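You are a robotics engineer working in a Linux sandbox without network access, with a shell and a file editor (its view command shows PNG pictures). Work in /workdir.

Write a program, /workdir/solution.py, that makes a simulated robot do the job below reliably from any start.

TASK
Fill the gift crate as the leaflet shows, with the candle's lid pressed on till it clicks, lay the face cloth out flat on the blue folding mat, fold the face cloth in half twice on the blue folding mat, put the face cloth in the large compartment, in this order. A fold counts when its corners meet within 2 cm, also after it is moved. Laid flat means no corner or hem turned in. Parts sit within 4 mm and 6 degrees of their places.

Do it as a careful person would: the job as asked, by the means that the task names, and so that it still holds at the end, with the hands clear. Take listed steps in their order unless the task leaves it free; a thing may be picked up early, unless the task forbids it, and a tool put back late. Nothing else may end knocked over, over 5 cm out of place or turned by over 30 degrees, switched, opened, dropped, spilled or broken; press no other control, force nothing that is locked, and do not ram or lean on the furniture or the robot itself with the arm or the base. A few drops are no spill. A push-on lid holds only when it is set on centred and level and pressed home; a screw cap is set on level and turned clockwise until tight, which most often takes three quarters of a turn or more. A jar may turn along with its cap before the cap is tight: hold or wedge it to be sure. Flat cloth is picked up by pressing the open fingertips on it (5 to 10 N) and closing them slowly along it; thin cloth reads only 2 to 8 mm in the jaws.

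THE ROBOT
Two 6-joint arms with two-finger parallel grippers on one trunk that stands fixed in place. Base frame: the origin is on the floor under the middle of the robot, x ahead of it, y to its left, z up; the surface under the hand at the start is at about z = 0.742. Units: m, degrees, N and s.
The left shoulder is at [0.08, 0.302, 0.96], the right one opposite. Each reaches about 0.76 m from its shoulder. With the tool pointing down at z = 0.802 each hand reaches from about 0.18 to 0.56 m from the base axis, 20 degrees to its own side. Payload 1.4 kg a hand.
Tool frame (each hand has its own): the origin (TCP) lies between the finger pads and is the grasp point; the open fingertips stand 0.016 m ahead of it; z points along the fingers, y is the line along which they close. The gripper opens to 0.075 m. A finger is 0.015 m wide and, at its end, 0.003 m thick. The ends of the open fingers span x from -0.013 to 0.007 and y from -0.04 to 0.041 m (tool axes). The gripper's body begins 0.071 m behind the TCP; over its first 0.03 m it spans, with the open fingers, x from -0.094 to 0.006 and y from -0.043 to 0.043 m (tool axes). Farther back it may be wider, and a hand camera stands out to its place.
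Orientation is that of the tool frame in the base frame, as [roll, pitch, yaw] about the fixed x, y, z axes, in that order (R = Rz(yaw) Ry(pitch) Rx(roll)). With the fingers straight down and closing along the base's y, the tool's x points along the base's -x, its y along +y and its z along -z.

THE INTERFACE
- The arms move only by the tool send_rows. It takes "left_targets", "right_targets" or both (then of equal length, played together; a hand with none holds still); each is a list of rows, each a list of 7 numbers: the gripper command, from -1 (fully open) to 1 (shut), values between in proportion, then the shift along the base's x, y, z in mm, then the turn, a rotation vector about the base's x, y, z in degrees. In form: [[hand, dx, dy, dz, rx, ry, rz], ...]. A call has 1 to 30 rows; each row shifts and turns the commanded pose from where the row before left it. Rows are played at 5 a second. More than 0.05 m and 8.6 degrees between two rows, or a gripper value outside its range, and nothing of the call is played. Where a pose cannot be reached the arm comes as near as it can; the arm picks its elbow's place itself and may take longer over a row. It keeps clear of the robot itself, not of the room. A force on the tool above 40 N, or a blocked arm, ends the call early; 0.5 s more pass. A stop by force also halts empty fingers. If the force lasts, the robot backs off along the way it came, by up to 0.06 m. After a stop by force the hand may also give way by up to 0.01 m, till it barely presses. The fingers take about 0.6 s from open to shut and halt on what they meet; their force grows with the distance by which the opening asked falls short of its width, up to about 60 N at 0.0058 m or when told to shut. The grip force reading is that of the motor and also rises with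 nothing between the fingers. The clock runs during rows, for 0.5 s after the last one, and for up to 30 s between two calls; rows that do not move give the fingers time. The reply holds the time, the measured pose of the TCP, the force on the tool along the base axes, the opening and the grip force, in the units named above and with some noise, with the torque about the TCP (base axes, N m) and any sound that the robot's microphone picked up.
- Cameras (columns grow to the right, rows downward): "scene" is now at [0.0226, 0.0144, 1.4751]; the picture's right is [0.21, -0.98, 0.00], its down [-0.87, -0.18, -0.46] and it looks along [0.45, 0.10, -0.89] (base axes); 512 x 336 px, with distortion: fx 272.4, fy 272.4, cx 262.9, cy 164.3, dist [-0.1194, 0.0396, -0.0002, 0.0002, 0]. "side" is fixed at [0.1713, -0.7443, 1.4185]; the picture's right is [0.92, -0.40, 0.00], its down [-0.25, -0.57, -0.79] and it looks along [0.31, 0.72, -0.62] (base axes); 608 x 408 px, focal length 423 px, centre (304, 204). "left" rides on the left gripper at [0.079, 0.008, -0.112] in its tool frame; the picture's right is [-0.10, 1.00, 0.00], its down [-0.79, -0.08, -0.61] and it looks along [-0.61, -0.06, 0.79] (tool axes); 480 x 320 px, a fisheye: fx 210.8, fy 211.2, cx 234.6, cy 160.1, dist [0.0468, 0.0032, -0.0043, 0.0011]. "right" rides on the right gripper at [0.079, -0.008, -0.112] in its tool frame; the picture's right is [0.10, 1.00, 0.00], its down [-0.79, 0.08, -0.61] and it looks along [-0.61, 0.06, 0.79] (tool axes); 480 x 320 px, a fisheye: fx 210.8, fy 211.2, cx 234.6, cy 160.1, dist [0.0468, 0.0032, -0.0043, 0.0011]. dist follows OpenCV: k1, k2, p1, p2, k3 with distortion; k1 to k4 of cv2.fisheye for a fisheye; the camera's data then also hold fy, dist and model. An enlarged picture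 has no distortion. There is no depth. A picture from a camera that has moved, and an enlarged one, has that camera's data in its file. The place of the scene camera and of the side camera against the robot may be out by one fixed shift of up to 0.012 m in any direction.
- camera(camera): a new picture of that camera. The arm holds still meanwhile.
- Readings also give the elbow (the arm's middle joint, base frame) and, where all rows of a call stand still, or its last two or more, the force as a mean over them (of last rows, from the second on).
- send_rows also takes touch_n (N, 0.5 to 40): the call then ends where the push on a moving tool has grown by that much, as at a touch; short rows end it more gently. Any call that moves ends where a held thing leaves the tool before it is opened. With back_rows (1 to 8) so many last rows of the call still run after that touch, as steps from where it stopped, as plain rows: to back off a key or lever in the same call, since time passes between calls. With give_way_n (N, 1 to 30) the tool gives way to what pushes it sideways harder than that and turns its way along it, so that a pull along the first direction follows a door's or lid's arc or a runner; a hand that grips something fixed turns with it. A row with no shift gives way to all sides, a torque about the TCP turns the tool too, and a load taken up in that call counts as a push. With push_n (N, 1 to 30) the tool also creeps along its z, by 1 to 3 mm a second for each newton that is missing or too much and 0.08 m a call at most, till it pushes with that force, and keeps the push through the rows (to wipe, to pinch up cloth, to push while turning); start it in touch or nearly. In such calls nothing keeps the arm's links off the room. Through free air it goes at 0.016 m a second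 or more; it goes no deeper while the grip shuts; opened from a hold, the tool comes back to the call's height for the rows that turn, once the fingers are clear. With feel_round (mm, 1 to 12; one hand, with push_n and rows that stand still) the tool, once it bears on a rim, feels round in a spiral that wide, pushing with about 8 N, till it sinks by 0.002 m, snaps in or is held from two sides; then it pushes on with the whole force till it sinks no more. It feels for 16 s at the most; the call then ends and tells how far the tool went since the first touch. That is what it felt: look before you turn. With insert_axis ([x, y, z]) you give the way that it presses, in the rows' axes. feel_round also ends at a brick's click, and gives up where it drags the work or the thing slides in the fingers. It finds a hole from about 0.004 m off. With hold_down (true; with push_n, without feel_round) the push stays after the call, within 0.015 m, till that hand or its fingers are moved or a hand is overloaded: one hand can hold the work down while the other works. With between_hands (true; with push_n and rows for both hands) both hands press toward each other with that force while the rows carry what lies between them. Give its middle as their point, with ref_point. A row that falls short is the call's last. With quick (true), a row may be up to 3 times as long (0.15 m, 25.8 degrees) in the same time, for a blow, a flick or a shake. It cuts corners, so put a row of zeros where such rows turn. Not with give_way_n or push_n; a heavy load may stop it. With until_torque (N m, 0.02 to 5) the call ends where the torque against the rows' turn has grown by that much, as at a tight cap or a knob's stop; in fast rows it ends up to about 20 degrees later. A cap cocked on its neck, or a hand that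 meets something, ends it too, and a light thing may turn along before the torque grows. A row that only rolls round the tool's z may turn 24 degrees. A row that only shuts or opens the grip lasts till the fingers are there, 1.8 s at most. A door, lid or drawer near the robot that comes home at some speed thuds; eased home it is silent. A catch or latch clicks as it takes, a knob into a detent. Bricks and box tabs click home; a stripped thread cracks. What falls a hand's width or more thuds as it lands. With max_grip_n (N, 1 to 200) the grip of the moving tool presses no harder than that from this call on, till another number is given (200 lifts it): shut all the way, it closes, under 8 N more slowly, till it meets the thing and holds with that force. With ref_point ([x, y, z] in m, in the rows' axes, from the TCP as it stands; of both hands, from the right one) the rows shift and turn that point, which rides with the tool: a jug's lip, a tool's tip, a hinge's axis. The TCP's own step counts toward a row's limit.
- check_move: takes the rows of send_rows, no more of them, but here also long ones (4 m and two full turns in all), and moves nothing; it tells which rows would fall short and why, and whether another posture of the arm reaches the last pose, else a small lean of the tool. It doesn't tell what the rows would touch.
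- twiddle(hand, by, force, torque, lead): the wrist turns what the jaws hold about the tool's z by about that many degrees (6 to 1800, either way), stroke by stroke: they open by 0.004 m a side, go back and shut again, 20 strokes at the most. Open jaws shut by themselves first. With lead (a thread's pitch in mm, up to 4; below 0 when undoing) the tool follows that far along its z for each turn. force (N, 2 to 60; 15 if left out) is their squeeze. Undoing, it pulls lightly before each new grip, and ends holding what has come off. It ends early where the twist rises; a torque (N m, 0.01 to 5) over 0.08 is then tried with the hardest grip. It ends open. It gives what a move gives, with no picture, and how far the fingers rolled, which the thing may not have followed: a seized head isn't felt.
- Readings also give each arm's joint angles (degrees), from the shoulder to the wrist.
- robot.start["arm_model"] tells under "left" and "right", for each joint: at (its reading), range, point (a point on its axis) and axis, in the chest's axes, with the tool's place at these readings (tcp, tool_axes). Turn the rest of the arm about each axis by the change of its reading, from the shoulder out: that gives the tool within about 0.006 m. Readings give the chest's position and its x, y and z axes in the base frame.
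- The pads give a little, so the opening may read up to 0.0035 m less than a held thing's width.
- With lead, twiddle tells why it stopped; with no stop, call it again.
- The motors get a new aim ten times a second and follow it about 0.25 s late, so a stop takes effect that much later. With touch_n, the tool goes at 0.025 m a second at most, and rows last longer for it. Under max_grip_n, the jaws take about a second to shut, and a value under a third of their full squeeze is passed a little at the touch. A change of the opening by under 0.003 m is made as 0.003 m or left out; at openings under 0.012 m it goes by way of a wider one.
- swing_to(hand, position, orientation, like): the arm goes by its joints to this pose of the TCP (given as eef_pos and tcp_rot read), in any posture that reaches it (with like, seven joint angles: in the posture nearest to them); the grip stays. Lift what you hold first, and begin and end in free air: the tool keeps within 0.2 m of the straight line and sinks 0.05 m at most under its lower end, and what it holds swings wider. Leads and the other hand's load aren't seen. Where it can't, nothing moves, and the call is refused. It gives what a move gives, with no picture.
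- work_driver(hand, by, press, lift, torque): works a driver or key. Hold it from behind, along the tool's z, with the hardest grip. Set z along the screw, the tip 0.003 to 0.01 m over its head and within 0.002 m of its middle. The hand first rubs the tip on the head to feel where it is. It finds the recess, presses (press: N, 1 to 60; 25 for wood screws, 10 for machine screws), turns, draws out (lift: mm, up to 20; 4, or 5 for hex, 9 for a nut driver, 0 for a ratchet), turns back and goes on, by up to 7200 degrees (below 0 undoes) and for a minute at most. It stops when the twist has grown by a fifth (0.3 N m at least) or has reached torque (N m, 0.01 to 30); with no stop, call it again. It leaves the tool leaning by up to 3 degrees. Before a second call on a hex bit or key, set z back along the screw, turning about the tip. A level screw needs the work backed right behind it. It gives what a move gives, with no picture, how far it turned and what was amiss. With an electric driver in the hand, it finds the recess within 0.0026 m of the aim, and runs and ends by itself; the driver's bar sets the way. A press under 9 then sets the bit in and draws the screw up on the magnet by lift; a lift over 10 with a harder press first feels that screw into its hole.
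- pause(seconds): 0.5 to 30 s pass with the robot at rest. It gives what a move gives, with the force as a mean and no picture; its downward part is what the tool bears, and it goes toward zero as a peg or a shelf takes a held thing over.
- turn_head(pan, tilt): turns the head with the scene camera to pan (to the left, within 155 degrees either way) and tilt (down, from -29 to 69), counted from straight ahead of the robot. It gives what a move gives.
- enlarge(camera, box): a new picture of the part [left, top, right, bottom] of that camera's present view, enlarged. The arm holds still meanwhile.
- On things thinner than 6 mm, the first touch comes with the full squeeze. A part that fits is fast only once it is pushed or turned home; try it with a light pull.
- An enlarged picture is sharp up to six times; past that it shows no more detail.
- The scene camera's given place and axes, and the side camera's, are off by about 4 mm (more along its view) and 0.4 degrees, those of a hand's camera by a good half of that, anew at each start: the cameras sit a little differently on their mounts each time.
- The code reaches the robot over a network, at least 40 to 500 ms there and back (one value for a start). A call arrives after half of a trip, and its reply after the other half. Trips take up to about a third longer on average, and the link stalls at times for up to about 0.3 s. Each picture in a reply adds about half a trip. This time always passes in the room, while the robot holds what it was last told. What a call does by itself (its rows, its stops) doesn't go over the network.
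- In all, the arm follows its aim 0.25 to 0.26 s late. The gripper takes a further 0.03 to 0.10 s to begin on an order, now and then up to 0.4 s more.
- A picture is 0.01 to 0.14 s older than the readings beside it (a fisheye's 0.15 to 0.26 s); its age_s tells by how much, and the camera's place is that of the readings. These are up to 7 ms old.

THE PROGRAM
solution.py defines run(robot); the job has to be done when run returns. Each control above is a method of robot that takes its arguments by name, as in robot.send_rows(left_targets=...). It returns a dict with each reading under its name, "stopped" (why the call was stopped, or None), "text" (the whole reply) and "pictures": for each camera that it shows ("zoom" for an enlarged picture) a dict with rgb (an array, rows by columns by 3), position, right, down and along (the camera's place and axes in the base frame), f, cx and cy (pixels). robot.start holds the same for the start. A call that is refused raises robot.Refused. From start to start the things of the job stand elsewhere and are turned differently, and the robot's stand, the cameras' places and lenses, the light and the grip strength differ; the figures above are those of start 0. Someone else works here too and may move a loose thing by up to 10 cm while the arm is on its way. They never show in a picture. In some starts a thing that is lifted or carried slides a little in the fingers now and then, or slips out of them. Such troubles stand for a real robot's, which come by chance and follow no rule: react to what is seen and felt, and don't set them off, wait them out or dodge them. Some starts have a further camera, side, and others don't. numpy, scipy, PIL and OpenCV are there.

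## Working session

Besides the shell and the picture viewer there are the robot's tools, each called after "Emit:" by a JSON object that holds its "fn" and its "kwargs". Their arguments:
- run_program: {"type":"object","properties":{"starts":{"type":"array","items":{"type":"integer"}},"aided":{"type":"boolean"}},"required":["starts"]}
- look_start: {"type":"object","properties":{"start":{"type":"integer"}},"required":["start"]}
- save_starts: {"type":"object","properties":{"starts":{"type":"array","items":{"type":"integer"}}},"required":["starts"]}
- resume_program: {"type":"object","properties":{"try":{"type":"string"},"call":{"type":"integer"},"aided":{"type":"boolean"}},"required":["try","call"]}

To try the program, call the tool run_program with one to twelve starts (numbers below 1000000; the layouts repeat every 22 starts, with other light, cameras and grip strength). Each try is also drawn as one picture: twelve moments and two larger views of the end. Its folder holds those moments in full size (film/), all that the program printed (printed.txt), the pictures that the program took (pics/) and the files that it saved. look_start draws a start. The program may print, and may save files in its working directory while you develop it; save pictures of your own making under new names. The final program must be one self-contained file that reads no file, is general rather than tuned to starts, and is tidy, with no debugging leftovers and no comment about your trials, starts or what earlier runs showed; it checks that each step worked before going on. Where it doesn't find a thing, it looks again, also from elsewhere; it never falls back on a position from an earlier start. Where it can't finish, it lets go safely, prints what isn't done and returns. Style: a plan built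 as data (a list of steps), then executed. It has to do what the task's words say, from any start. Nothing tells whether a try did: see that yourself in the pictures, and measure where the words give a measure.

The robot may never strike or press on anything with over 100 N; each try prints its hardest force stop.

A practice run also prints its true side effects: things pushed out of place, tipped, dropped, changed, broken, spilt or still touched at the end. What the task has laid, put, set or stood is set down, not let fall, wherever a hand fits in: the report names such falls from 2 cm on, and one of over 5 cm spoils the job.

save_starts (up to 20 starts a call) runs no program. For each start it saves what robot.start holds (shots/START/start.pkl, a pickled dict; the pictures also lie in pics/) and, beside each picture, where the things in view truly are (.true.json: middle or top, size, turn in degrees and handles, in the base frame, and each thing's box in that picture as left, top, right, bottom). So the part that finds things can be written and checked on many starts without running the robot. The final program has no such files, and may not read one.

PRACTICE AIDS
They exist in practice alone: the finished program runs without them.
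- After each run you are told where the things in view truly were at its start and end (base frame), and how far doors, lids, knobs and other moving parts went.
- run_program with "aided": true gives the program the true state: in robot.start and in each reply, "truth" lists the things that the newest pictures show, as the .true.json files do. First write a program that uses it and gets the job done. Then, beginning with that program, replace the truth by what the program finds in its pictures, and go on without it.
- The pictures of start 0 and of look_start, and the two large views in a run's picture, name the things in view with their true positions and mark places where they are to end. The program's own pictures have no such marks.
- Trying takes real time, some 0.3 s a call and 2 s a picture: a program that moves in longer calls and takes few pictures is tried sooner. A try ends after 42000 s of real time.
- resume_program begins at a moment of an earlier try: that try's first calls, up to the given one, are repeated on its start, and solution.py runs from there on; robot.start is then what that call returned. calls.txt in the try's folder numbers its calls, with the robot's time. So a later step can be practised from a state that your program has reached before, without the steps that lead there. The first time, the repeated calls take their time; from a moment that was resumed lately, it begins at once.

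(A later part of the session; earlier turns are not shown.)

View /workdir/view/a.png

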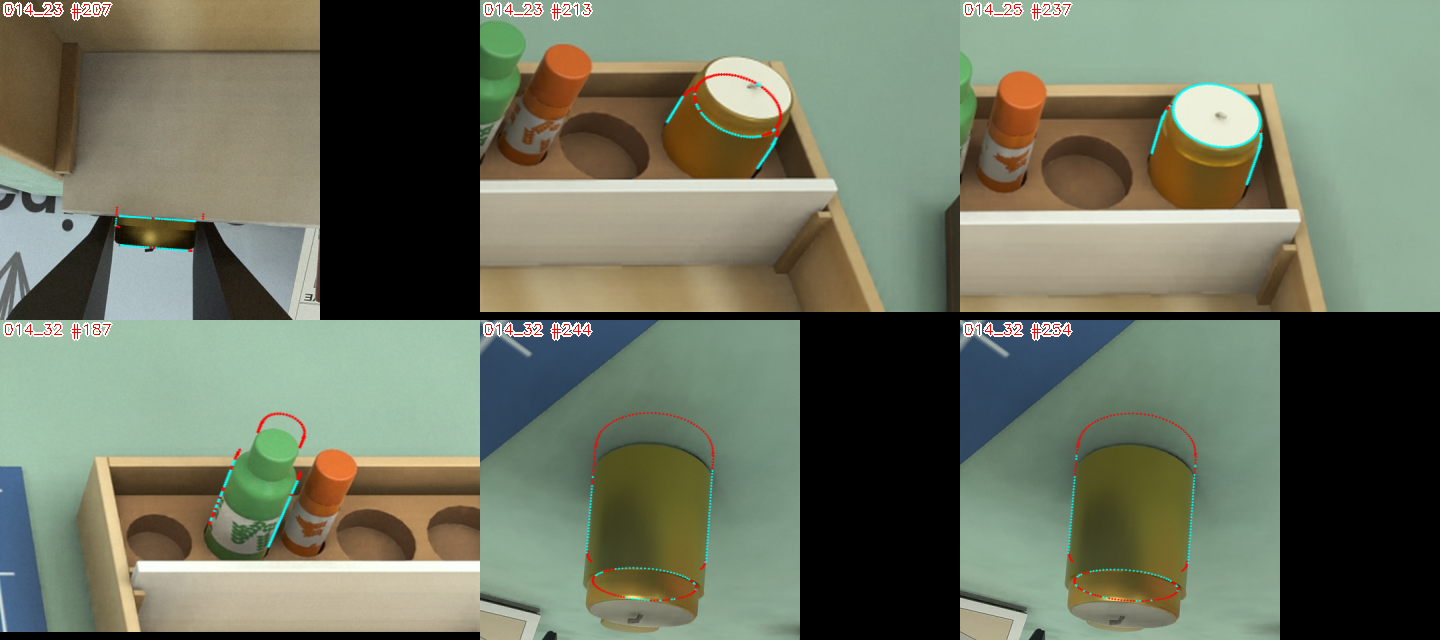

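```bash
cd /workdir && wc -l src/*.py dev/*.py && cat src/a_geom.py
```

```text
   207 src/a_geom.py
   238 src/b_view.py
   282 src/c_parts.py
   234 src/d_rig.py
   220 src/e_plan.py
   158 src/f_bench.py
   282 src/g_crate.py
    53 dev/base.py
    67 dev/cal0.py
    40 dev/cal1.py
    94 dev/cl.py
    18 dev/col.py
    42 dev/data.py
    34 dev/dry.py
     8 dev/ed.py
   103 dev/exp1.py
    99 dev/exp2.py
    57 dev/instr.py
    26 dev/job.py
    22 dev/kp.py
    18 dev/kp2.py
    12 dev/lag.py
    23 dev/lag2.py
    12 dev/lag3.py
    22 dev/lag4.py
    15 dev/lay.py
    33 dev/meas.py
    14 dev/mkstate.py
    59 dev/mock.py
    10 dev/mont.py
    71 dev/rig.py
    21 dev/show.py
    38 dev/tr.py
     9 dev/x.py
     9 dev/x_crate.py
  2650 total
"""Packs the bath gift crate as its leaflet shows, then spreads, folds and stows the face cloth.

The grid of the folding mat is the common frame: the head camera and both arms are calibrated
against it, and all poses below are in that frame (close to the base frame), in metres.
"""
from dataclasses import dataclass, field

import cv2
import numpy as np
from scipy import ndimage
from scipy.spatial import cKDTree

cv2.setNumThreads(1)

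HANDS = ("left", "right")
SIDE = {"left": 1.0, "right": -1.0}
EX, EY, UP = np.eye(3)


class Failed(Exception):
    """A step did not work."""


# ---------------------------------------------------------------- poses

def rotation(vector):
    return cv2.Rodrigues(np.asarray(vector, float))[0]


def rotvec(matrix):
    return cv2.Rodrigues(np.ascontiguousarray(matrix))[0].ravel()


def about(axis, degrees):
    return rotation(np.radians(degrees) * np.asarray(axis, float))


def norm(vector):
    return np.sqrt(np.einsum("...i,...i", vector, vector))


def dot(a, b):
    return (a * b).sum(-1)


def unit(vector):
    vector = np.asarray(vector, float)
    return vector / (norm(vector)[..., None] + 1e-12)


def wrap(angle, period=360.0):
    return (angle + period / 2) % period - period / 2


def bearing(vector):
    return np.degrees(np.arctan2(vector[1], vector[0]))


def direction(degrees):
    return np.array([np.cos(np.radians(degrees)), np.sin(np.radians(degrees)), 0.0])


def at_height(point, z):
    return np.array([point[0], point[1], z])


def orthonormal(matrix):
    u, _, vt = np.linalg.svd(matrix)
    return u @ vt


def attitude(heading, tilt=0.0, roll=0.0):
    """Tool axes with the fingers down, then tilted toward the heading and rolled about themselves."""
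    return about(UP, heading) @ about(EY, -tilt) @ np.diag([-1.0, 1.0, -1.0]) @ about(UP, roll)


class Pose:
    """A rigid placement, or an array of them. pose @ pose chains two, pose(points) places points."""

    def __init__(self, p=(0, 0, 0), R=None):
        self.p = np.array(p, float)
        self.R = np.eye(3) if R is None else R

    def __matmul__(self, other):
        return Pose((self.R @ other.p[..., None])[..., 0] + self.p, self.R @ other.R)

    def __call__(self, points):
        return np.asarray(points, float) @ self.R.swapaxes(-1, -2) + (self.p[:, None] if self.p.ndim > 1 else self.p)

    def __getitem__(self, index):
        return Pose(self.p[index], self.R[index])

    def inv(self):
        return Pose(-self.R.T @ self.p, self.R.T)

    def local(self, points):
        return (np.asarray(points, float) - self.p) @ self.R

    def shifted(self, offset):
        return Pose(self.p + offset, self.R)

    def raised(self, height):
        return self.shifted(UP * height)

    def at_height(self, z):
        return Pose(at_height(self.p, z), self.R)

    def nudged(self, twist):
        """Moved by a shift and a rotation vector, both in its own axes."""
        return Pose(self(twist[:3]), self.R @ rotation(twist[3:6]))

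    def twist_to(self, other):
        return np.r_[self.local(other.p), rotvec(self.R.T @ other.R)]

    def toward(self, other, share):
        return self.nudged(share * self.twist_to(other))

    def angle_to(self, other):
        return np.degrees(norm(rotvec(self.R.T @ other.R)))

    @property
    def yaw(self):
        return bearing(self.R[:, 0])

    @property
    def lean(self):
        return np.degrees(np.arccos(np.clip(self.R[2, 2], -1, 1)))


def level(point, yaw=0.0):
    return Pose(point, about(UP, yaw))


def stack(poses):
    return Pose([pose.p for pose in poses], np.array([pose.R for pose in poses]))


# ---------------------------------------------------------------- arm kinematics

class Chain:
    """Closed-form kinematics of one arm (yaw, three pitches, wrist yaw, roll), from its arm model.

    Joint values are in radians, counted from the posture in which the model was given.
    """

    def __init__(self, model, chest):
        used = [i for i, axis in enumerate(model["axis"]) if norm(axis) > 0.5]
        self.axes = unit(np.array(model["axis"])[used])
        self.points = np.array(model["point"])[used] + chest
        self.tool = Pose(np.array(model["tcp"]) + chest, orthonormal(np.array(model["tool_axes"]).T))
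        self.limits = np.radians(np.array(model["range"])[used] - np.array(model["at"])[used, None])
        self.base = self.points[0]
        self.side = unit(at_height(self.axes[1], 0))
        self.axes[1:4] = self.side
        self.axes[5] = self.tool.R[:, 2] * np.sign(self.axes[5] @ self.tool.R[:, 2])
        self.out = np.cross(self.side, UP)
        roll_axis = self.tool.R[:, 2]
        wrist = self.points[5] + roll_axis * ((self.points[4] - self.points[5]) @ roll_axis)
        wrist -= self.side * ((wrist - self.base) @ self.side)
        self.points[4:] = wrist
        self.wrist = self.tool.local(wrist)
        flat = (self.points[1:5] - self.base) @ (UP + 1j * self.out)
        self.shoulder, self.links = flat[0], np.diff(flat)

    def frames(self, q):
        """The tool's pose, and a point and the direction of each joint's axis."""
        R, t = np.eye(3), np.zeros(3)
        points, axes = np.empty((6, 3)), np.empty((6, 3))
        for i in range(6):
            points[i], axes[i] = R @ self.points[i] + t, R @ self.axes[i]
            R = R @ rotation(self.axes[i] * q[i])
            t = points[i] - R @ self.points[i]
        return Pose(t, R) @ self.tool, points, axes

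    def forward(self, q):
        return self.frames(q)[0]

    def inverse(self, pose, zeros=0.0):
        """Joint values for the poses, and the least margin in degrees to a limit or a straight elbow."""
        wrist = pose.R @ self.wrist + pose.p - self.base
        out = unit(wrist * (1, 1, 0))
        side, plane, first_plane = np.cross(UP, out), UP + 1j * out, UP + 1j * self.out
        x, y, z = np.moveaxis(pose.R, -1, 0)
        x0, y0, z0 = self.tool.R.T
        pitch = np.angle(dot(z, plane) / (z0 @ first_plane))
        span = dot(wrist, plane) - self.shoulder - self.links[2] * np.exp(1j * pitch)
        upper, fore = np.abs(self.links[:2])
        cosine = (abs(span) ** 2 - upper ** 2 - fore ** 2) / (2 * upper * fore)
        bend = np.arccos(np.clip(cosine, -1, 0.992))
        lift = np.angle(span) - np.angle(upper + fore * np.exp(1j * bend))
        shoulder = lift - np.angle(self.links[0])
        elbow = lift + bend - np.angle(self.links[1]) - shoulder
        hinge0 = self.axes[4]
        hinge = (np.conj((hinge0 @ first_plane) * np.exp(1j * pitch))[..., None] * plane).real
        q = np.stack([np.arctan2(out @ self.side, out @ self.out) * self.axes[0, 2],
                      shoulder, elbow, pitch - shoulder - elbow,
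                      (np.arcsin(np.clip(dot(z, side), -1, 1)) - np.arcsin(z0 @ self.side))
                      * np.sign(np.cross(hinge0, z0) @ self.side),
                      np.angle((hinge0 @ (x0 + 1j * y0)) / dot(hinge, x + 1j * y)) * np.sign(self.axes[5] @ z0)], -1)
        q = q - zeros
        return q, np.minimum(self.margin(q), np.degrees(bend / 2 - 10 * np.maximum(cosine - 0.992, 0)) - 4)

    def margin(self, q):
        return np.degrees(np.minimum(q - self.limits[:, 0], self.limits[:, 1] - q).min(-1))

    def clip(self, q):
        return np.clip(q, self.limits[:, 0] + 0.003, self.limits[:, 1] - 0.003)
```

```bash
cd /workdir && cat src/b_view.py && cat src/c_parts.py
```

```text
# ---------------------------------------------------------------- pictures

TABLE_Z = 0.740
MAT_Z = 0.742
MAT_HALF = np.array([0.165, 0.170])
GRID_PITCH = 0.05
TABLE_GREEN = np.array([0.83, 1.0, 0.87])

# hue and its tolerance in degrees, least and greatest saturation, least brightness
COLOURS = {
    "mat": (214, 14, 0.30, 0.80, 0.15),
    "table": (130, 45, 0.06, 0.33, 0.22),
    "cloth": (341, 14, 0.17, 0.75, 0.18),
    "wood": (33, 12, 0.20, 0.75, 0.20),
    "cork": (27, 11, 0.36, 0.80, 0.12),
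    "white": (0, 181, -1.0, 0.20, 0.30),
    "blue": (214, 14, 0.52, 1.00, 0.25),
    "green": (121, 20, 0.32, 0.90, 0.18),
    "orange": (22, 10, 0.58, 1.00, 0.25),
    "purple": (268, 20, 0.27, 0.90, 0.15),
    "gold": (52, 16, 0.40, 1.00, 0.15),
}


def square(size):
    return np.ones((size, size), np.uint8)


def grow(mask, size):
    return cv2.dilate(mask.astype(np.uint8), square(size)) > 0


def shrink(mask, size):
    return cv2.erode(mask.astype(np.uint8), square(size)) > 0


def largest_blob(mask):
    count, labels, stats, _ = cv2.connectedComponentsWithStats(mask.astype(np.uint8))
    return labels == 1 + np.argmax(stats[1:, 4]) if count > 1 else mask > 0


def pixels_of(mask):
    return np.argwhere(mask)[:, ::-1].astype(float)


def thin_out(rows, count):
    return rows[np.random.default_rng(0).permutation(len(rows))[:count]]


class View:
    """A picture with its lens and the pose of its camera (x right, y down, z ahead)."""

    def __init__(self, picture, gains=1.0):
        self.rgb = picture["rgb"].astype(np.float32) / 255
        self.size = np.array(self.rgb.shape[1::-1])
        self.focal = np.array([picture["f"], picture.get("fy", picture["f"])])
        self.centre = np.array([picture["cx"], picture["cy"]]) - 0.5
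        self.lens, self.dist = picture.get("model"), picture.get("dist")
        self.reported = Pose(picture["position"],
                             orthonormal(np.c_[picture["right"], picture["down"], picture["along"]]))
        self.pose = self.reported
        self.tint(gains)

    def tint(self, gains):
        self.rgb = self.rgb * np.float32(gains)
        self.smooth = cv2.GaussianBlur(self.rgb, (0, 0), 0.9)
        self.hsv = cv2.cvtColor(self.smooth, cv2.COLOR_RGB2HSV)
        self.gradients = [cv2.Sobel(self.smooth, -1, dx, 1 - dx, scale=1 / 8) for dx in (1, 0)]
        self.grain = max(0.008, 3 * np.median(norm(self.gradients[0][::4, ::4])))
        dark = (self.hsv[..., 2] < 0.27) & (self.hsv[..., 1] * self.hsv[..., 2] < 0.05)
        self.fingers = grow(shrink(dark, 5), 11)

    def _stretch(self, r):
        k, s = self.dist, r * r
        if self.lens == "fisheye":
            return 1 + s * (k[0] + s * (k[1] + s * (k[2] + s * k[3])))
        return 1 + s * (k[0] + s * k[1]) if self.lens == "radial" else np.ones_like(r)

    def image_of(self, local):
        """Pixels of points given in the camera's axes."""
        across = norm(local[..., :2])[..., None] + 1e-12
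        ahead = local[..., 2:]
        r = np.arctan2(across, ahead) if self.lens == "fisheye" else across / np.maximum(ahead, 1e-3)
        return local[..., :2] / across * r * self._stretch(r) * self.focal + self.centre

    def project(self, points):
        return self.image_of(self.pose.local(points))

    def local_rays(self, pixels):
        flat = (np.asarray(pixels, float) - self.centre) / self.focal
        seen = r = norm(flat)[..., None] + 1e-12
        for _ in range(8 if self.lens else 0):
            r = seen / self._stretch(r)
        angle = r if self.lens == "fisheye" else np.arctan(r)
        return np.concatenate([flat / seen * np.sin(angle), np.cos(angle)], -1)

    def on_plane(self, pixels, z):
        return meet_plane(self.pose, self.local_rays(pixels), z)

    def contains(self, pixels, border=0):
        return ((pixels >= border) & (pixels <= self.size - 1 - border)).all(-1)

    def lookup(self, image, pixels):
        """The nearest pixel's value, and zero outside the picture."""
        at = np.clip(np.rint(pixels), 0, self.size - 1).astype(int)
        return image[at[..., 1], at[..., 0]] * self.contains(pixels)

    def white_balance(self, table_points):
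        """Gains that turn the commonest colour at these points into the table's green."""
        pixels = self.project(table_points)
        at = np.rint(pixels[self.contains(pixels)]).astype(int)
        colours = self.smooth[at[:, 1], at[:, 0]]
        logs = np.log(TABLE_GREEN / colours[colours.min(1) > 0.2])
        logs -= logs.mean(1, keepdims=True)
        alike = max(cKDTree(logs).query_ball_point(logs, 0.03), key=len)
        return np.exp(np.median(logs[alike], 0))

    def mask(self, colour):
        hue, tolerance, least, most, darkest = COLOURS[colour]
        h, s, v = cv2.split(self.hsv)
        return (np.abs(wrap(h - hue)) < tolerance) & (s > least) & (s <= most) & (v > darkest)


def meet_plane(camera, local_rays, z):
    rays = local_rays @ camera.R.T
    return camera.p + rays * ((z - camera.p[2]) / np.minimum(rays[..., 2:], -0.03))


def solve(residuals, scale, start=None, spread=1.0, rounds=8, usual=0.0):
    """Least squares that discounts residuals beyond `spread`; a parameter `scale` off `usual` costs one unit."""
    scale = np.asarray(scale, float)
    eye = np.eye(len(scale))
    x = np.zeros(len(scale)) if start is None else (start - usual) / scale
    for _ in range(rounds):
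        now = residuals(usual + x * scale)
        slope = np.stack([residuals(usual + (x + 1e-5 * e) * scale) - now for e in eye], 1) / 1e-5
        weighted = slope.T / (1 + (now / spread) ** 2) * (np.abs(slope).max(1) < 1e4)
        step = np.linalg.solve(weighted @ slope + eye, -weighted @ now - x)
        x = x + step
        if np.abs(step).max() < 2e-3:
            break
    return usual + x * scale


# ---------------------------------------------------------------- the mat

def mat_features(view):
    """Pixels on the mat's grid lines, just inside its border, and on the table just outside it."""
    region = largest_blob(grow(shrink(grow(view.mask("mat"), 9), 17), 9))
    outside = shrink(view.mask("table"), 5) & grow(region, 25)
    down, right = np.gradient(cv2.GaussianBlur(view.rgb[..., 0], (0, 0), 1.3))
    mixed, across = np.gradient(right)
    along = np.gradient(down, axis=0)
    curve = (across + along) / 2 - np.hypot((across - along) / 2, mixed)
    ridge = (curve < -0.009) & shrink(region, 5)
    angle = 0.5 * np.arctan2(2 * mixed[ridge], (across - along)[ridge]) + np.pi / 2
    normal = np.c_[np.cos(angle), np.sin(angle)]
    step = -normal * ((np.c_[right[ridge], down[ridge]] * normal).sum(1) / curve[ridge])[:, None]
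    lines = (pixels_of(ridge) + step)[np.abs(step).max(1) < 0.55]
    return lines, pixels_of(region & ~shrink(region, 17)), pixels_of(outside)


def locate_camera(view, mat, shift=0.01, turn=5.0):
    """The camera's pose from its picture of the mat, or None; view.pose is off by about shift and turn."""
    lines, inside, outside = (view.local_rays(thin_out(pixels, count))
                              for pixels, count in zip(mat_features(view), (900, 150, 150)))
    if len(lines) < 250:
        return None
    guess, scale = mat.inv() @ view.pose, np.repeat([shift, np.radians(turn)], 3)

    def landing(twist, rays):
        camera = guess.nudged(twist)
        points = meet_plane(camera, rays, 0.0)
        return points[:, :2], view.focal[0] / norm(points - camera.p)

    def off_grid(twist, rays):
        points, pixels_per_metre = landing(twist, rays)
        off = points - np.clip(np.rint(points / GRID_PITCH), -3, 3) * GRID_PITCH
        return np.where(np.abs(off[:, 0]) < np.abs(off[:, 1]), off[:, 0], off[:, 1]) * pixels_per_metre

    def off_border(twist):
        points, pixels_per_metre = landing(twist, np.r_[inside, outside])
        beyond = (np.abs(points) - MAT_HALF).max(1) * pixels_per_metre
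        return np.r_[np.maximum(beyond[:len(inside)], 0), np.minimum(beyond[len(inside):], 0)]

    def off_both(twist):
        return np.r_[off_grid(twist, lines[:250]), off_border(twist)]

    best, least = None, np.inf
    for freedom in (0.1, 0.01, 0.5):
        twist = solve(off_border, scale * freedom, spread=6.0)
        twist = solve(off_both, scale * 0.2, twist, spread=3.0)
        twist = solve(lambda x: off_grid(x, lines), scale * 3, twist, spread=0.4)
        misfit = np.minimum(np.abs(off_both(twist)), 2).mean()
        if np.median(np.abs(off_grid(twist, lines))) < 0.25 and misfit < least - 0.01:
            best, least = twist, misfit
        if least < 0.25:
            break
    return None if best is None or np.abs(best / scale).max() > 3.5 else mat @ guess.nudged(best)


def rough_mat(view):
    """Where the mat lies by the outline of its blue, or None."""
    pixels = pixels_of(view.mask("mat"))
    points = view.on_plane(pixels, MAT_Z)
    near = np.zeros(view.rgb.shape[:2], bool)
    near[tuple(pixels[(points[:, 0] < 0.85) & (np.abs(points[:, 1]) < 0.7)].T[::-1].astype(int))] = True
    region = largest_blob(grow(shrink(grow(near, 5), 17), 13))
    if region.sum() < 1500:
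        return None
    centre, size, yaw = cv2.minAreaRect(view.on_plane(pixels_of(region), MAT_Z)[:, :2].astype(np.float32))
    return level(at_height(centre, MAT_Z), wrap(yaw, 90)) if 0.29 < min(size) and max(size) < 0.38 else None


# ---------------------------------------------------------------- the table from above

CELL = 0.002
CHART = np.stack(np.meshgrid(np.arange(0.1, 1.0, CELL), np.arange(-0.7, 0.7, CELL), 0, indexing="ij"), -1)[:, :, 0]


def chart_of(view, mask, z):
    """The mask as it lies on the level z, seen from above."""
    return view.lookup(mask, view.project(CHART + z * UP))


def leaflet_foot(view, mat):
    """The middle of the lower edge of the leaflet that stands behind the mat, with x pointing away; or None."""
    offset = CHART - mat.p
    behind = (offset[..., 0] > MAT_HALF[0]) & (offset[..., 0] < 0.44) & (np.abs(offset[..., 1]) < 0.4)
    paper = chart_of(view, view.mask("white") & ~view.mask("table"), TABLE_Z) & behind
    points = CHART[largest_blob(shrink(paper, 3))]
    if len(points) < 2000:
        return None
    hull = cv2.approxPolyDP(cv2.convexHull(points[:, :2].astype(np.float32)), 0.006, True)[:, 0]
    first, last = max(zip(hull, np.roll(hull, 1, 0)), key=lambda ends: ends[1][1] - ends[0][1])
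    return level(at_height((first + last) / 2, TABLE_Z), bearing(last - first) - 90)


# ---------------------------------------------------------------- the parts

@dataclass
class Solid:
    """A box or an upright cylinder in its part's frame."""
    centre: np.ndarray
    half: np.ndarray
    round: bool

    def distance(self, points):
        off = np.abs(points - self.centre)
        off = np.stack([norm(off[..., :2]), off[..., 2]], -1) - self.half[1:] if self.round else off - self.half
        return norm(np.maximum(off, 0)) + np.minimum(off.max(-1), 0)

    def blocks(self, points, ends):
        """Whether the lines from the points to their ends pass through it."""
        start, step, half = points - self.centre, ends - points + 1e-12, self.half - 0.0004
        enter, leave = np.sort([(-half - start) / step, (half - start) / step], 0)
        if self.round:
            speed = norm(step[:, :2])
            nearest = -dot(start[:, :2], step[:, :2]) / speed ** 2
            miss = norm(start[:, :2] + nearest[:, None] * step[:, :2])
            within = np.sqrt(np.maximum(half[0] ** 2 - miss ** 2, 0)) / speed
            enter[:, 0], leave[:, 0] = nearest - within, nearest + within
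        return np.maximum(enter.max(1), 0) < np.minimum(leave.min(1), 1)

    def rim(self, end, spacing, ease=0.0):
        """Points round its top (end = 1) or bottom (end = -1), each with the edge's direction."""
        if self.round:
            angle = np.linspace(0, 2 * np.pi, int(2 * np.pi * self.half[0] / spacing) + 4, endpoint=False)
            out = np.c_[np.cos(angle), np.sin(angle), 0 * angle]
            return np.c_[self.centre + (out + end * UP) * (self.half - ease), np.cross(UP, out)]
        return np.concatenate([self.line((sign * out + end * UP) * self.half, along, spacing)
                               for out, along in ((EX, EY), (EY, EX)) for sign in (-1, 1)])

    def line(self, middle, along, spacing):
        count = int(2 * (self.half @ along) / spacing) + 6
        shares = (np.arange(count)[:, None] + 0.5) * 2 / count - 1
        return np.c_[self.centre + middle + shares * along * self.half, np.tile(along, (count, 1))]

    def sides(self, eye, spacing):
        """Points on its upright edges, or on the outline of its round wall as the eye sees it."""
        if self.round:
            toward = at_height(eye - self.centre, 0)
            angle = np.degrees(np.arccos(min(self.half[0] / norm(toward), 1)))
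            middles = [direction(bearing(toward) + sign * angle) for sign in (-1, 1)]
        else:
            middles = [a * EX + b * EY for a in (-1, 1) for b in (-1, 1)]
        return np.concatenate([self.line(middle * self.half, UP, spacing) for middle in middles])


def box(x, y, z, is_round=False):
    """A solid from its spans in millimetres; a single number is a half width."""
    low, high = np.transpose([span if np.ndim(span) else (-span, span) for span in (x, y, z)]) / 1000
    return Solid((low + high) / 2, np.abs(high - low) / 2, is_round)


def cylinder(radius, z, x=0.0):
    return box((x - radius, x + radius), radius, z, True)


@dataclass(eq=False)
class Part:
    """A rigid thing. Its frame stands at the middle of its foot.

    `drawn` are the solids whose edges show in pictures, `rims` those of which only the top edge shows.
    """
    name: str
    colour: str
    solids: list
    drawn: list = None
    rims: list = ()
    holes: list = ()
    pose: Pose = None
    seated_in: "Part" = None

    def __post_init__(self):
        self.drawn = self.drawn or self.solids
        self.round = self.solids[0].round
        self.half = np.max([solid.centre + solid.half for solid in self.solids], 0) * (1, 1, 0.5)
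        self.height = 2 * self.half[2]
        self.middle = UP * self.half[2]
        self.hull = np.concatenate([solid.rim(end, 0.008) for solid in self.drawn for end in (-1, 1)])[:, :3]

    def distance(self, points):
        local = self.pose.local(points)
        return np.max([np.min([solid.distance(local) for solid in self.solids], 0)]
                      + [-hole.distance(local) for hole in self.holes], 0)

    def blocks(self, pose, points, ends):
        points, ends = pose.local(points), pose.local(ends)
        return np.any([solid.blocks(points, ends) for solid in self.solids], 0)

    def edges(self, pose, eye, others=()):
        """Points on the edges that the eye sees, and their directions."""
        spacing = norm(self.half) / 30
        ease = 0.0003 * self.round
        outline = np.concatenate([solid.rim(end, spacing, ease) for solid in self.drawn for end in (-1, 1)]
                                 + [solid.sides(pose.local(eye), spacing) for solid in self.drawn])
        if self.round:
            points = pose(outline[:, :3])
            outline = outline[~self.blocks(pose, points, 2 * points - eye)]
        edges = np.concatenate([outline] + [solid.rim(1, spacing) for solid in self.rims])
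        points = pose(edges[:, :3])
        hidden = self.blocks(pose, points, eye)
        for other in others:
            hidden |= other.blocks(other.pose, points, eye)
        return points[~hidden], edges[~hidden, 3:] @ pose.R.T


HOLDER_FLOOR = 0.005
CRATE_FLOOR = 0.006

# for each item: its hole's place along the insert, and the hole's radius, in millimetres
HOLES = {"shower gel": (-74.2, 14.8), "lotion": (-38.6, 14.8), "lip balm": (-8.0, 9.8),
         "bath salts": (25.6, 17.8), "candle": (69.2, 19.8)}


def make_parts():
    bottle = [cylinder(14, (0, 60)), cylinder(9.3, (68, 82))]
    shoulder = [cylinder(13.9, (50, 64)), cylinder(11.5, (60, 69))]
    candle = [cylinder(19, (0, 36))]
    walls = [solid for s in (-1, 1) for solid in (
        box((s * 131, s * 137), 102, (0, 46)), box(137, (s * 96, s * 102), (0, 46)),
        box((58.5, 62.5), (s * 91, s * 97), (0, 46)), box((69.5, 73.5), (s * 91, s * 97), (0, 46)))]
    return {part.name: part for part in (
        Part("crate", "wood", walls + [box(137, 102, (0, 6))], [box(137, 102, (0, 46))], [box(131, 96, (6, 46))]),
        Part("divider", "white", [box(95, 3, (0, 52))]),
        Part("insert", "cork", [box(94.5, 26, (0, 26))],
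             rims=[cylinder(radius, (12, 26), x) for x, radius in HOLES.values()],
             holes=[cylinder(radius, (12, 60), x) for x, radius in HOLES.values()]),
        Part("shower gel", "blue", bottle + shoulder, bottle),
        Part("lotion", "green", bottle + shoulder, bottle),
        Part("lip balm", "orange", [cylinder(9, (0, 68))]),
        Part("bath salts", "purple", [cylinder(17, (0, 62))]),
        Part("candle", "gold", candle + [cylinder(17.6, (30, 44))], candle, [cylinder(16.4, (40, 44))]),
        Part("lid", "gold", [cylinder(19.6, (0, 12.7))]))}


# ---------------------------------------------------------------- finding parts in pictures

@dataclass
class Sighting:
    """A fitted pose, its covariance, and the share of the part's visible edges that bear it out."""
    pose: Pose
    doubt: np.ndarray
    quality: float


def doubt(across, height, lean, yaw):
    """Covariance of a shift in millimetres and a turn in degrees about a part's middle, in the room's axes."""
    return np.diag(np.r_[np.array([across, across, height]) / 1000, np.radians([lean, lean, yaw])] ** 2 + 1e-12)


def displaced(part, pose, twist):
    middle, turn = pose(part.middle), rotation(twist[3:])
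    return Pose(turn @ (pose.p - middle) + middle + twist[:3], turn @ pose.R)


def edge_profiles(view, part, pose, others, spread):
    """Searches across each visible edge of the part.

    Gives how a twist moves the edges, in pixels, and for every offset searched the way to the nearest edge seen.
    """
    points, along = part.edges(pose, view.pose.p, others)
    pixels = view.project(points)
    keep = view.contains(pixels, 4) & ~view.lookup(view.fingers, pixels)
    points, along, pixels = points[keep], along[keep], pixels[keep]
    if len(points) < 20:
        return None, None
    tangent = unit(view.project(points + 1e-4 * along) - pixels)
    normal = tangent[:, ::-1] * (1, -1)
    per_shift = np.stack([dot(view.project(points + 1e-5 * e) - pixels, normal) / 1e-5 for e in np.eye(3)], 1)
    slope = np.c_[per_shift, np.cross(points - pose(part.middle), per_shift)]
    reach = int(min(3 * norm(slope @ spread).max(), 90)) + 5
    offsets = np.arange(-reach - 1, reach + 2)
    grid = (pixels[:, None] + offsets[:, None] * normal[:, None]).astype(np.float32)
    right, down = (cv2.remap(image, grid[..., 0], grid[..., 1], cv2.INTER_LINEAR) for image in view.gradients)
    strength, sideways = (norm(right * d[:, :1, None] + down * d[:, 1:, None]) for d in (normal, tangent))
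    before, here, after = strength[:, :-2], strength[:, 1:-1], strength[:, 2:]
    peak = ((here > before) & (here >= after) & (here > view.grain) & (here > 2 * sideways[:, 1:-1])
            & (here > 0.45 * ndimage.maximum_filter1d(here, 9)))
    places = offsets[1:-1] + (after - before) / (2 * np.maximum(2 * here - before - after, 1e-9))
    below = np.maximum.accumulate(np.where(peak, places, -1e3), 1) - offsets[1:-1]
    above = np.minimum.accumulate(np.where(peak, places, 1e3)[:, ::-1], 1)[:, ::-1] - offsets[1:-1]
    return slope, np.where(np.abs(below) < np.abs(above), below, above)


def best_twist(slope, gaps, spread):
    """Random search, coarse to fine, for the twist that brings most edges onto edges in the picture."""
    random = np.random.default_rng(0)
    rows = thin_out(np.arange(len(gaps)), 140)
    moves, reach, misses = (slope @ spread)[rows], gaps.shape[1] // 2, np.abs(gaps)
    best = np.zeros((1, 6))
    for size in (1.2, 0.5, 0.25, 0.12, 0.06):
        tries = np.r_[best, best[random.integers(len(best), size=900)] + size * random.normal(size=(900, 6))]
        at = np.clip(np.rint(tries @ moves.T).astype(int) + reach, 0, 2 * reach)
        tolerance = max(1.5, size * reach / 7)
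        cost = np.minimum(misses[rows, at] / tolerance, 1).mean(1) + 0.004 * dot(tries, tries)
        best = tries[np.argsort(cost)[:15]]
    return spread @ best[0]


def track(view, part, guess, uncertainty, others=()):
    """Fits the part's edges to the picture, starting from a guess with that covariance."""
    spread, twist = np.linalg.cholesky(uncertainty), np.zeros(6)
    others = [other for other in others if other is not part and other.pose is not None]
    for share, tolerance in ((1, 0), (0.3, 0), (0, 3.0), (0, 2.0), (0, 1.5), (0, 1.5)):
        slope, gaps = edge_profiles(view, part, displaced(part, guess, twist), others, spread * share)
        if slope is None:
            return Sighting(guess, uncertainty, 0.0)
        if share:
            twist = twist + best_twist(slope, gaps, spread * share)
            continue
        gap = gaps[:, gaps.shape[1] // 2]
        blur = np.maximum(1, 0.00025 * norm(slope[:, :3]))
        weighted = slope.T * np.maximum(1 - (gap / (1.5 * tolerance * blur)) ** 2, 0) ** 2 / (1.5 * blur) ** 2
        prior = np.linalg.inv(uncertainty)
        covariance = np.linalg.inv(weighted @ slope + prior)
        twist = twist + covariance @ (weighted @ gap - prior @ twist)
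    return Sighting(displaced(part, guess, twist), covariance, (np.abs(gap) < 1.3 * blur).sum() / (len(gap) + 10))


# colours that may be mistaken for one another
LOOKALIKES = {"cork": ("wood",), "orange": ("wood", "cork"), "gold": ("wood", "cork", "gold"), "white": ("wood", "white")}


def silhouette(view, points):
    mask = np.zeros(view.rgb.shape[:2], np.uint8)
    return cv2.fillConvexPoly(mask, cv2.convexHull(np.rint(view.project(points)).astype(np.int32)), 1) > 0


def resting_poses(part, fallen):
    """The ways in which the part may rest on the table, with its middle over the origin."""
    if fallen:
        turns = [about(UP, yaw) @ about(EY, 90) for yaw in range(0, 360, 15)]
        return [Pose(UP * (TABLE_Z + part.half[0]) - turn @ part.middle, turn) for turn in turns]
    yaws = {"crate": range(-30, 31, 5), "divider": range(-90, 90, 6), "insert": range(-180, 180, 9)}
    return [level(UP * (TABLE_Z + HOLDER_FLOOR * (part.name == "divider")), yaw) for yaw in yaws.get(part.name, [0])]


def rough_poses(view, part, others, fallen):
    """Poses at which the part's outline fits a patch of its colour, best first."""
    mask = view.mask(part.colour) & ~view.mask("table")
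    for other in others:
        if other is not part and other.pose is not None and other.colour in LOOKALIKES.get(part.colour, ()):
            mask &= ~silhouette(view, other.pose(other.hull))
    count, labels, stats, centres = cv2.connectedComponentsWithStats(grow(mask, 5).astype(np.uint8))
    found = []
    for blob in 1 + np.argsort(-stats[1:, 4])[:12]:
        for rest in resting_poses(part, fallen):
            middle = rest(part.middle)
            spot = view.on_plane(centres[blob], middle[2])
            outline = view.project(rest(part.hull) + spot - middle) - centres[blob]
            outline = cv2.convexHull(np.rint(outline).astype(np.int32))
            area, size = cv2.contourArea(outline), np.abs(outline).max() + 6
            if norm(spot[:2]) > 1.05 or area < 12 or stats[blob, 4] < 0.15 * area:
                break
            inside = cv2.fillConvexPoly(np.zeros((2 * size + 1,) * 2, np.uint8), outline + size, 1) > 0
            ring = grow(inside, 11) & ~inside
            kernel = (inside / inside.sum() - ring / ring.sum()).astype(np.float32)
            left, top, width, height = stats[blob, :4]
            window = np.pad(mask, size)[top:top + height + 2 * size, left:left + width + 2 * size]
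            _, score, _, at = cv2.minMaxLoc(cv2.matchTemplate(window.astype(np.float32), kernel, cv2.TM_CCORR))
            if score > 0.2:
                found.append((score, rest.shifted(view.on_plane(np.add(at, (left, top)), middle[2]) - middle)))
    poses = []
    for _, pose in sorted(found, key=lambda item: -item[0]):
        if all(norm(pose.p - other.p) > 0.02 or pose.angle_to(other) > 20 for other in poses):
            poses.append(pose)
    return poses[:4]


def spot(view, part, others, fallen=False):
    """The best sighting of the part anywhere in the picture, or None."""
    uncertainty = doubt(6, 1, 0, 0 if part.round and not fallen else 5)
    sightings = [track(view, part, pose, uncertainty, others) for pose in rough_poses(view, part, others, fallen)]
    for twin in (other for other in others if other.colour == part.colour and other is not part):
        sightings = [sighting for sighting in sightings if np.median(twin.distance(sighting.pose(part.hull))) > 0.015]
    return max(sightings, key=lambda sighting: sighting.quality, default=None)
```

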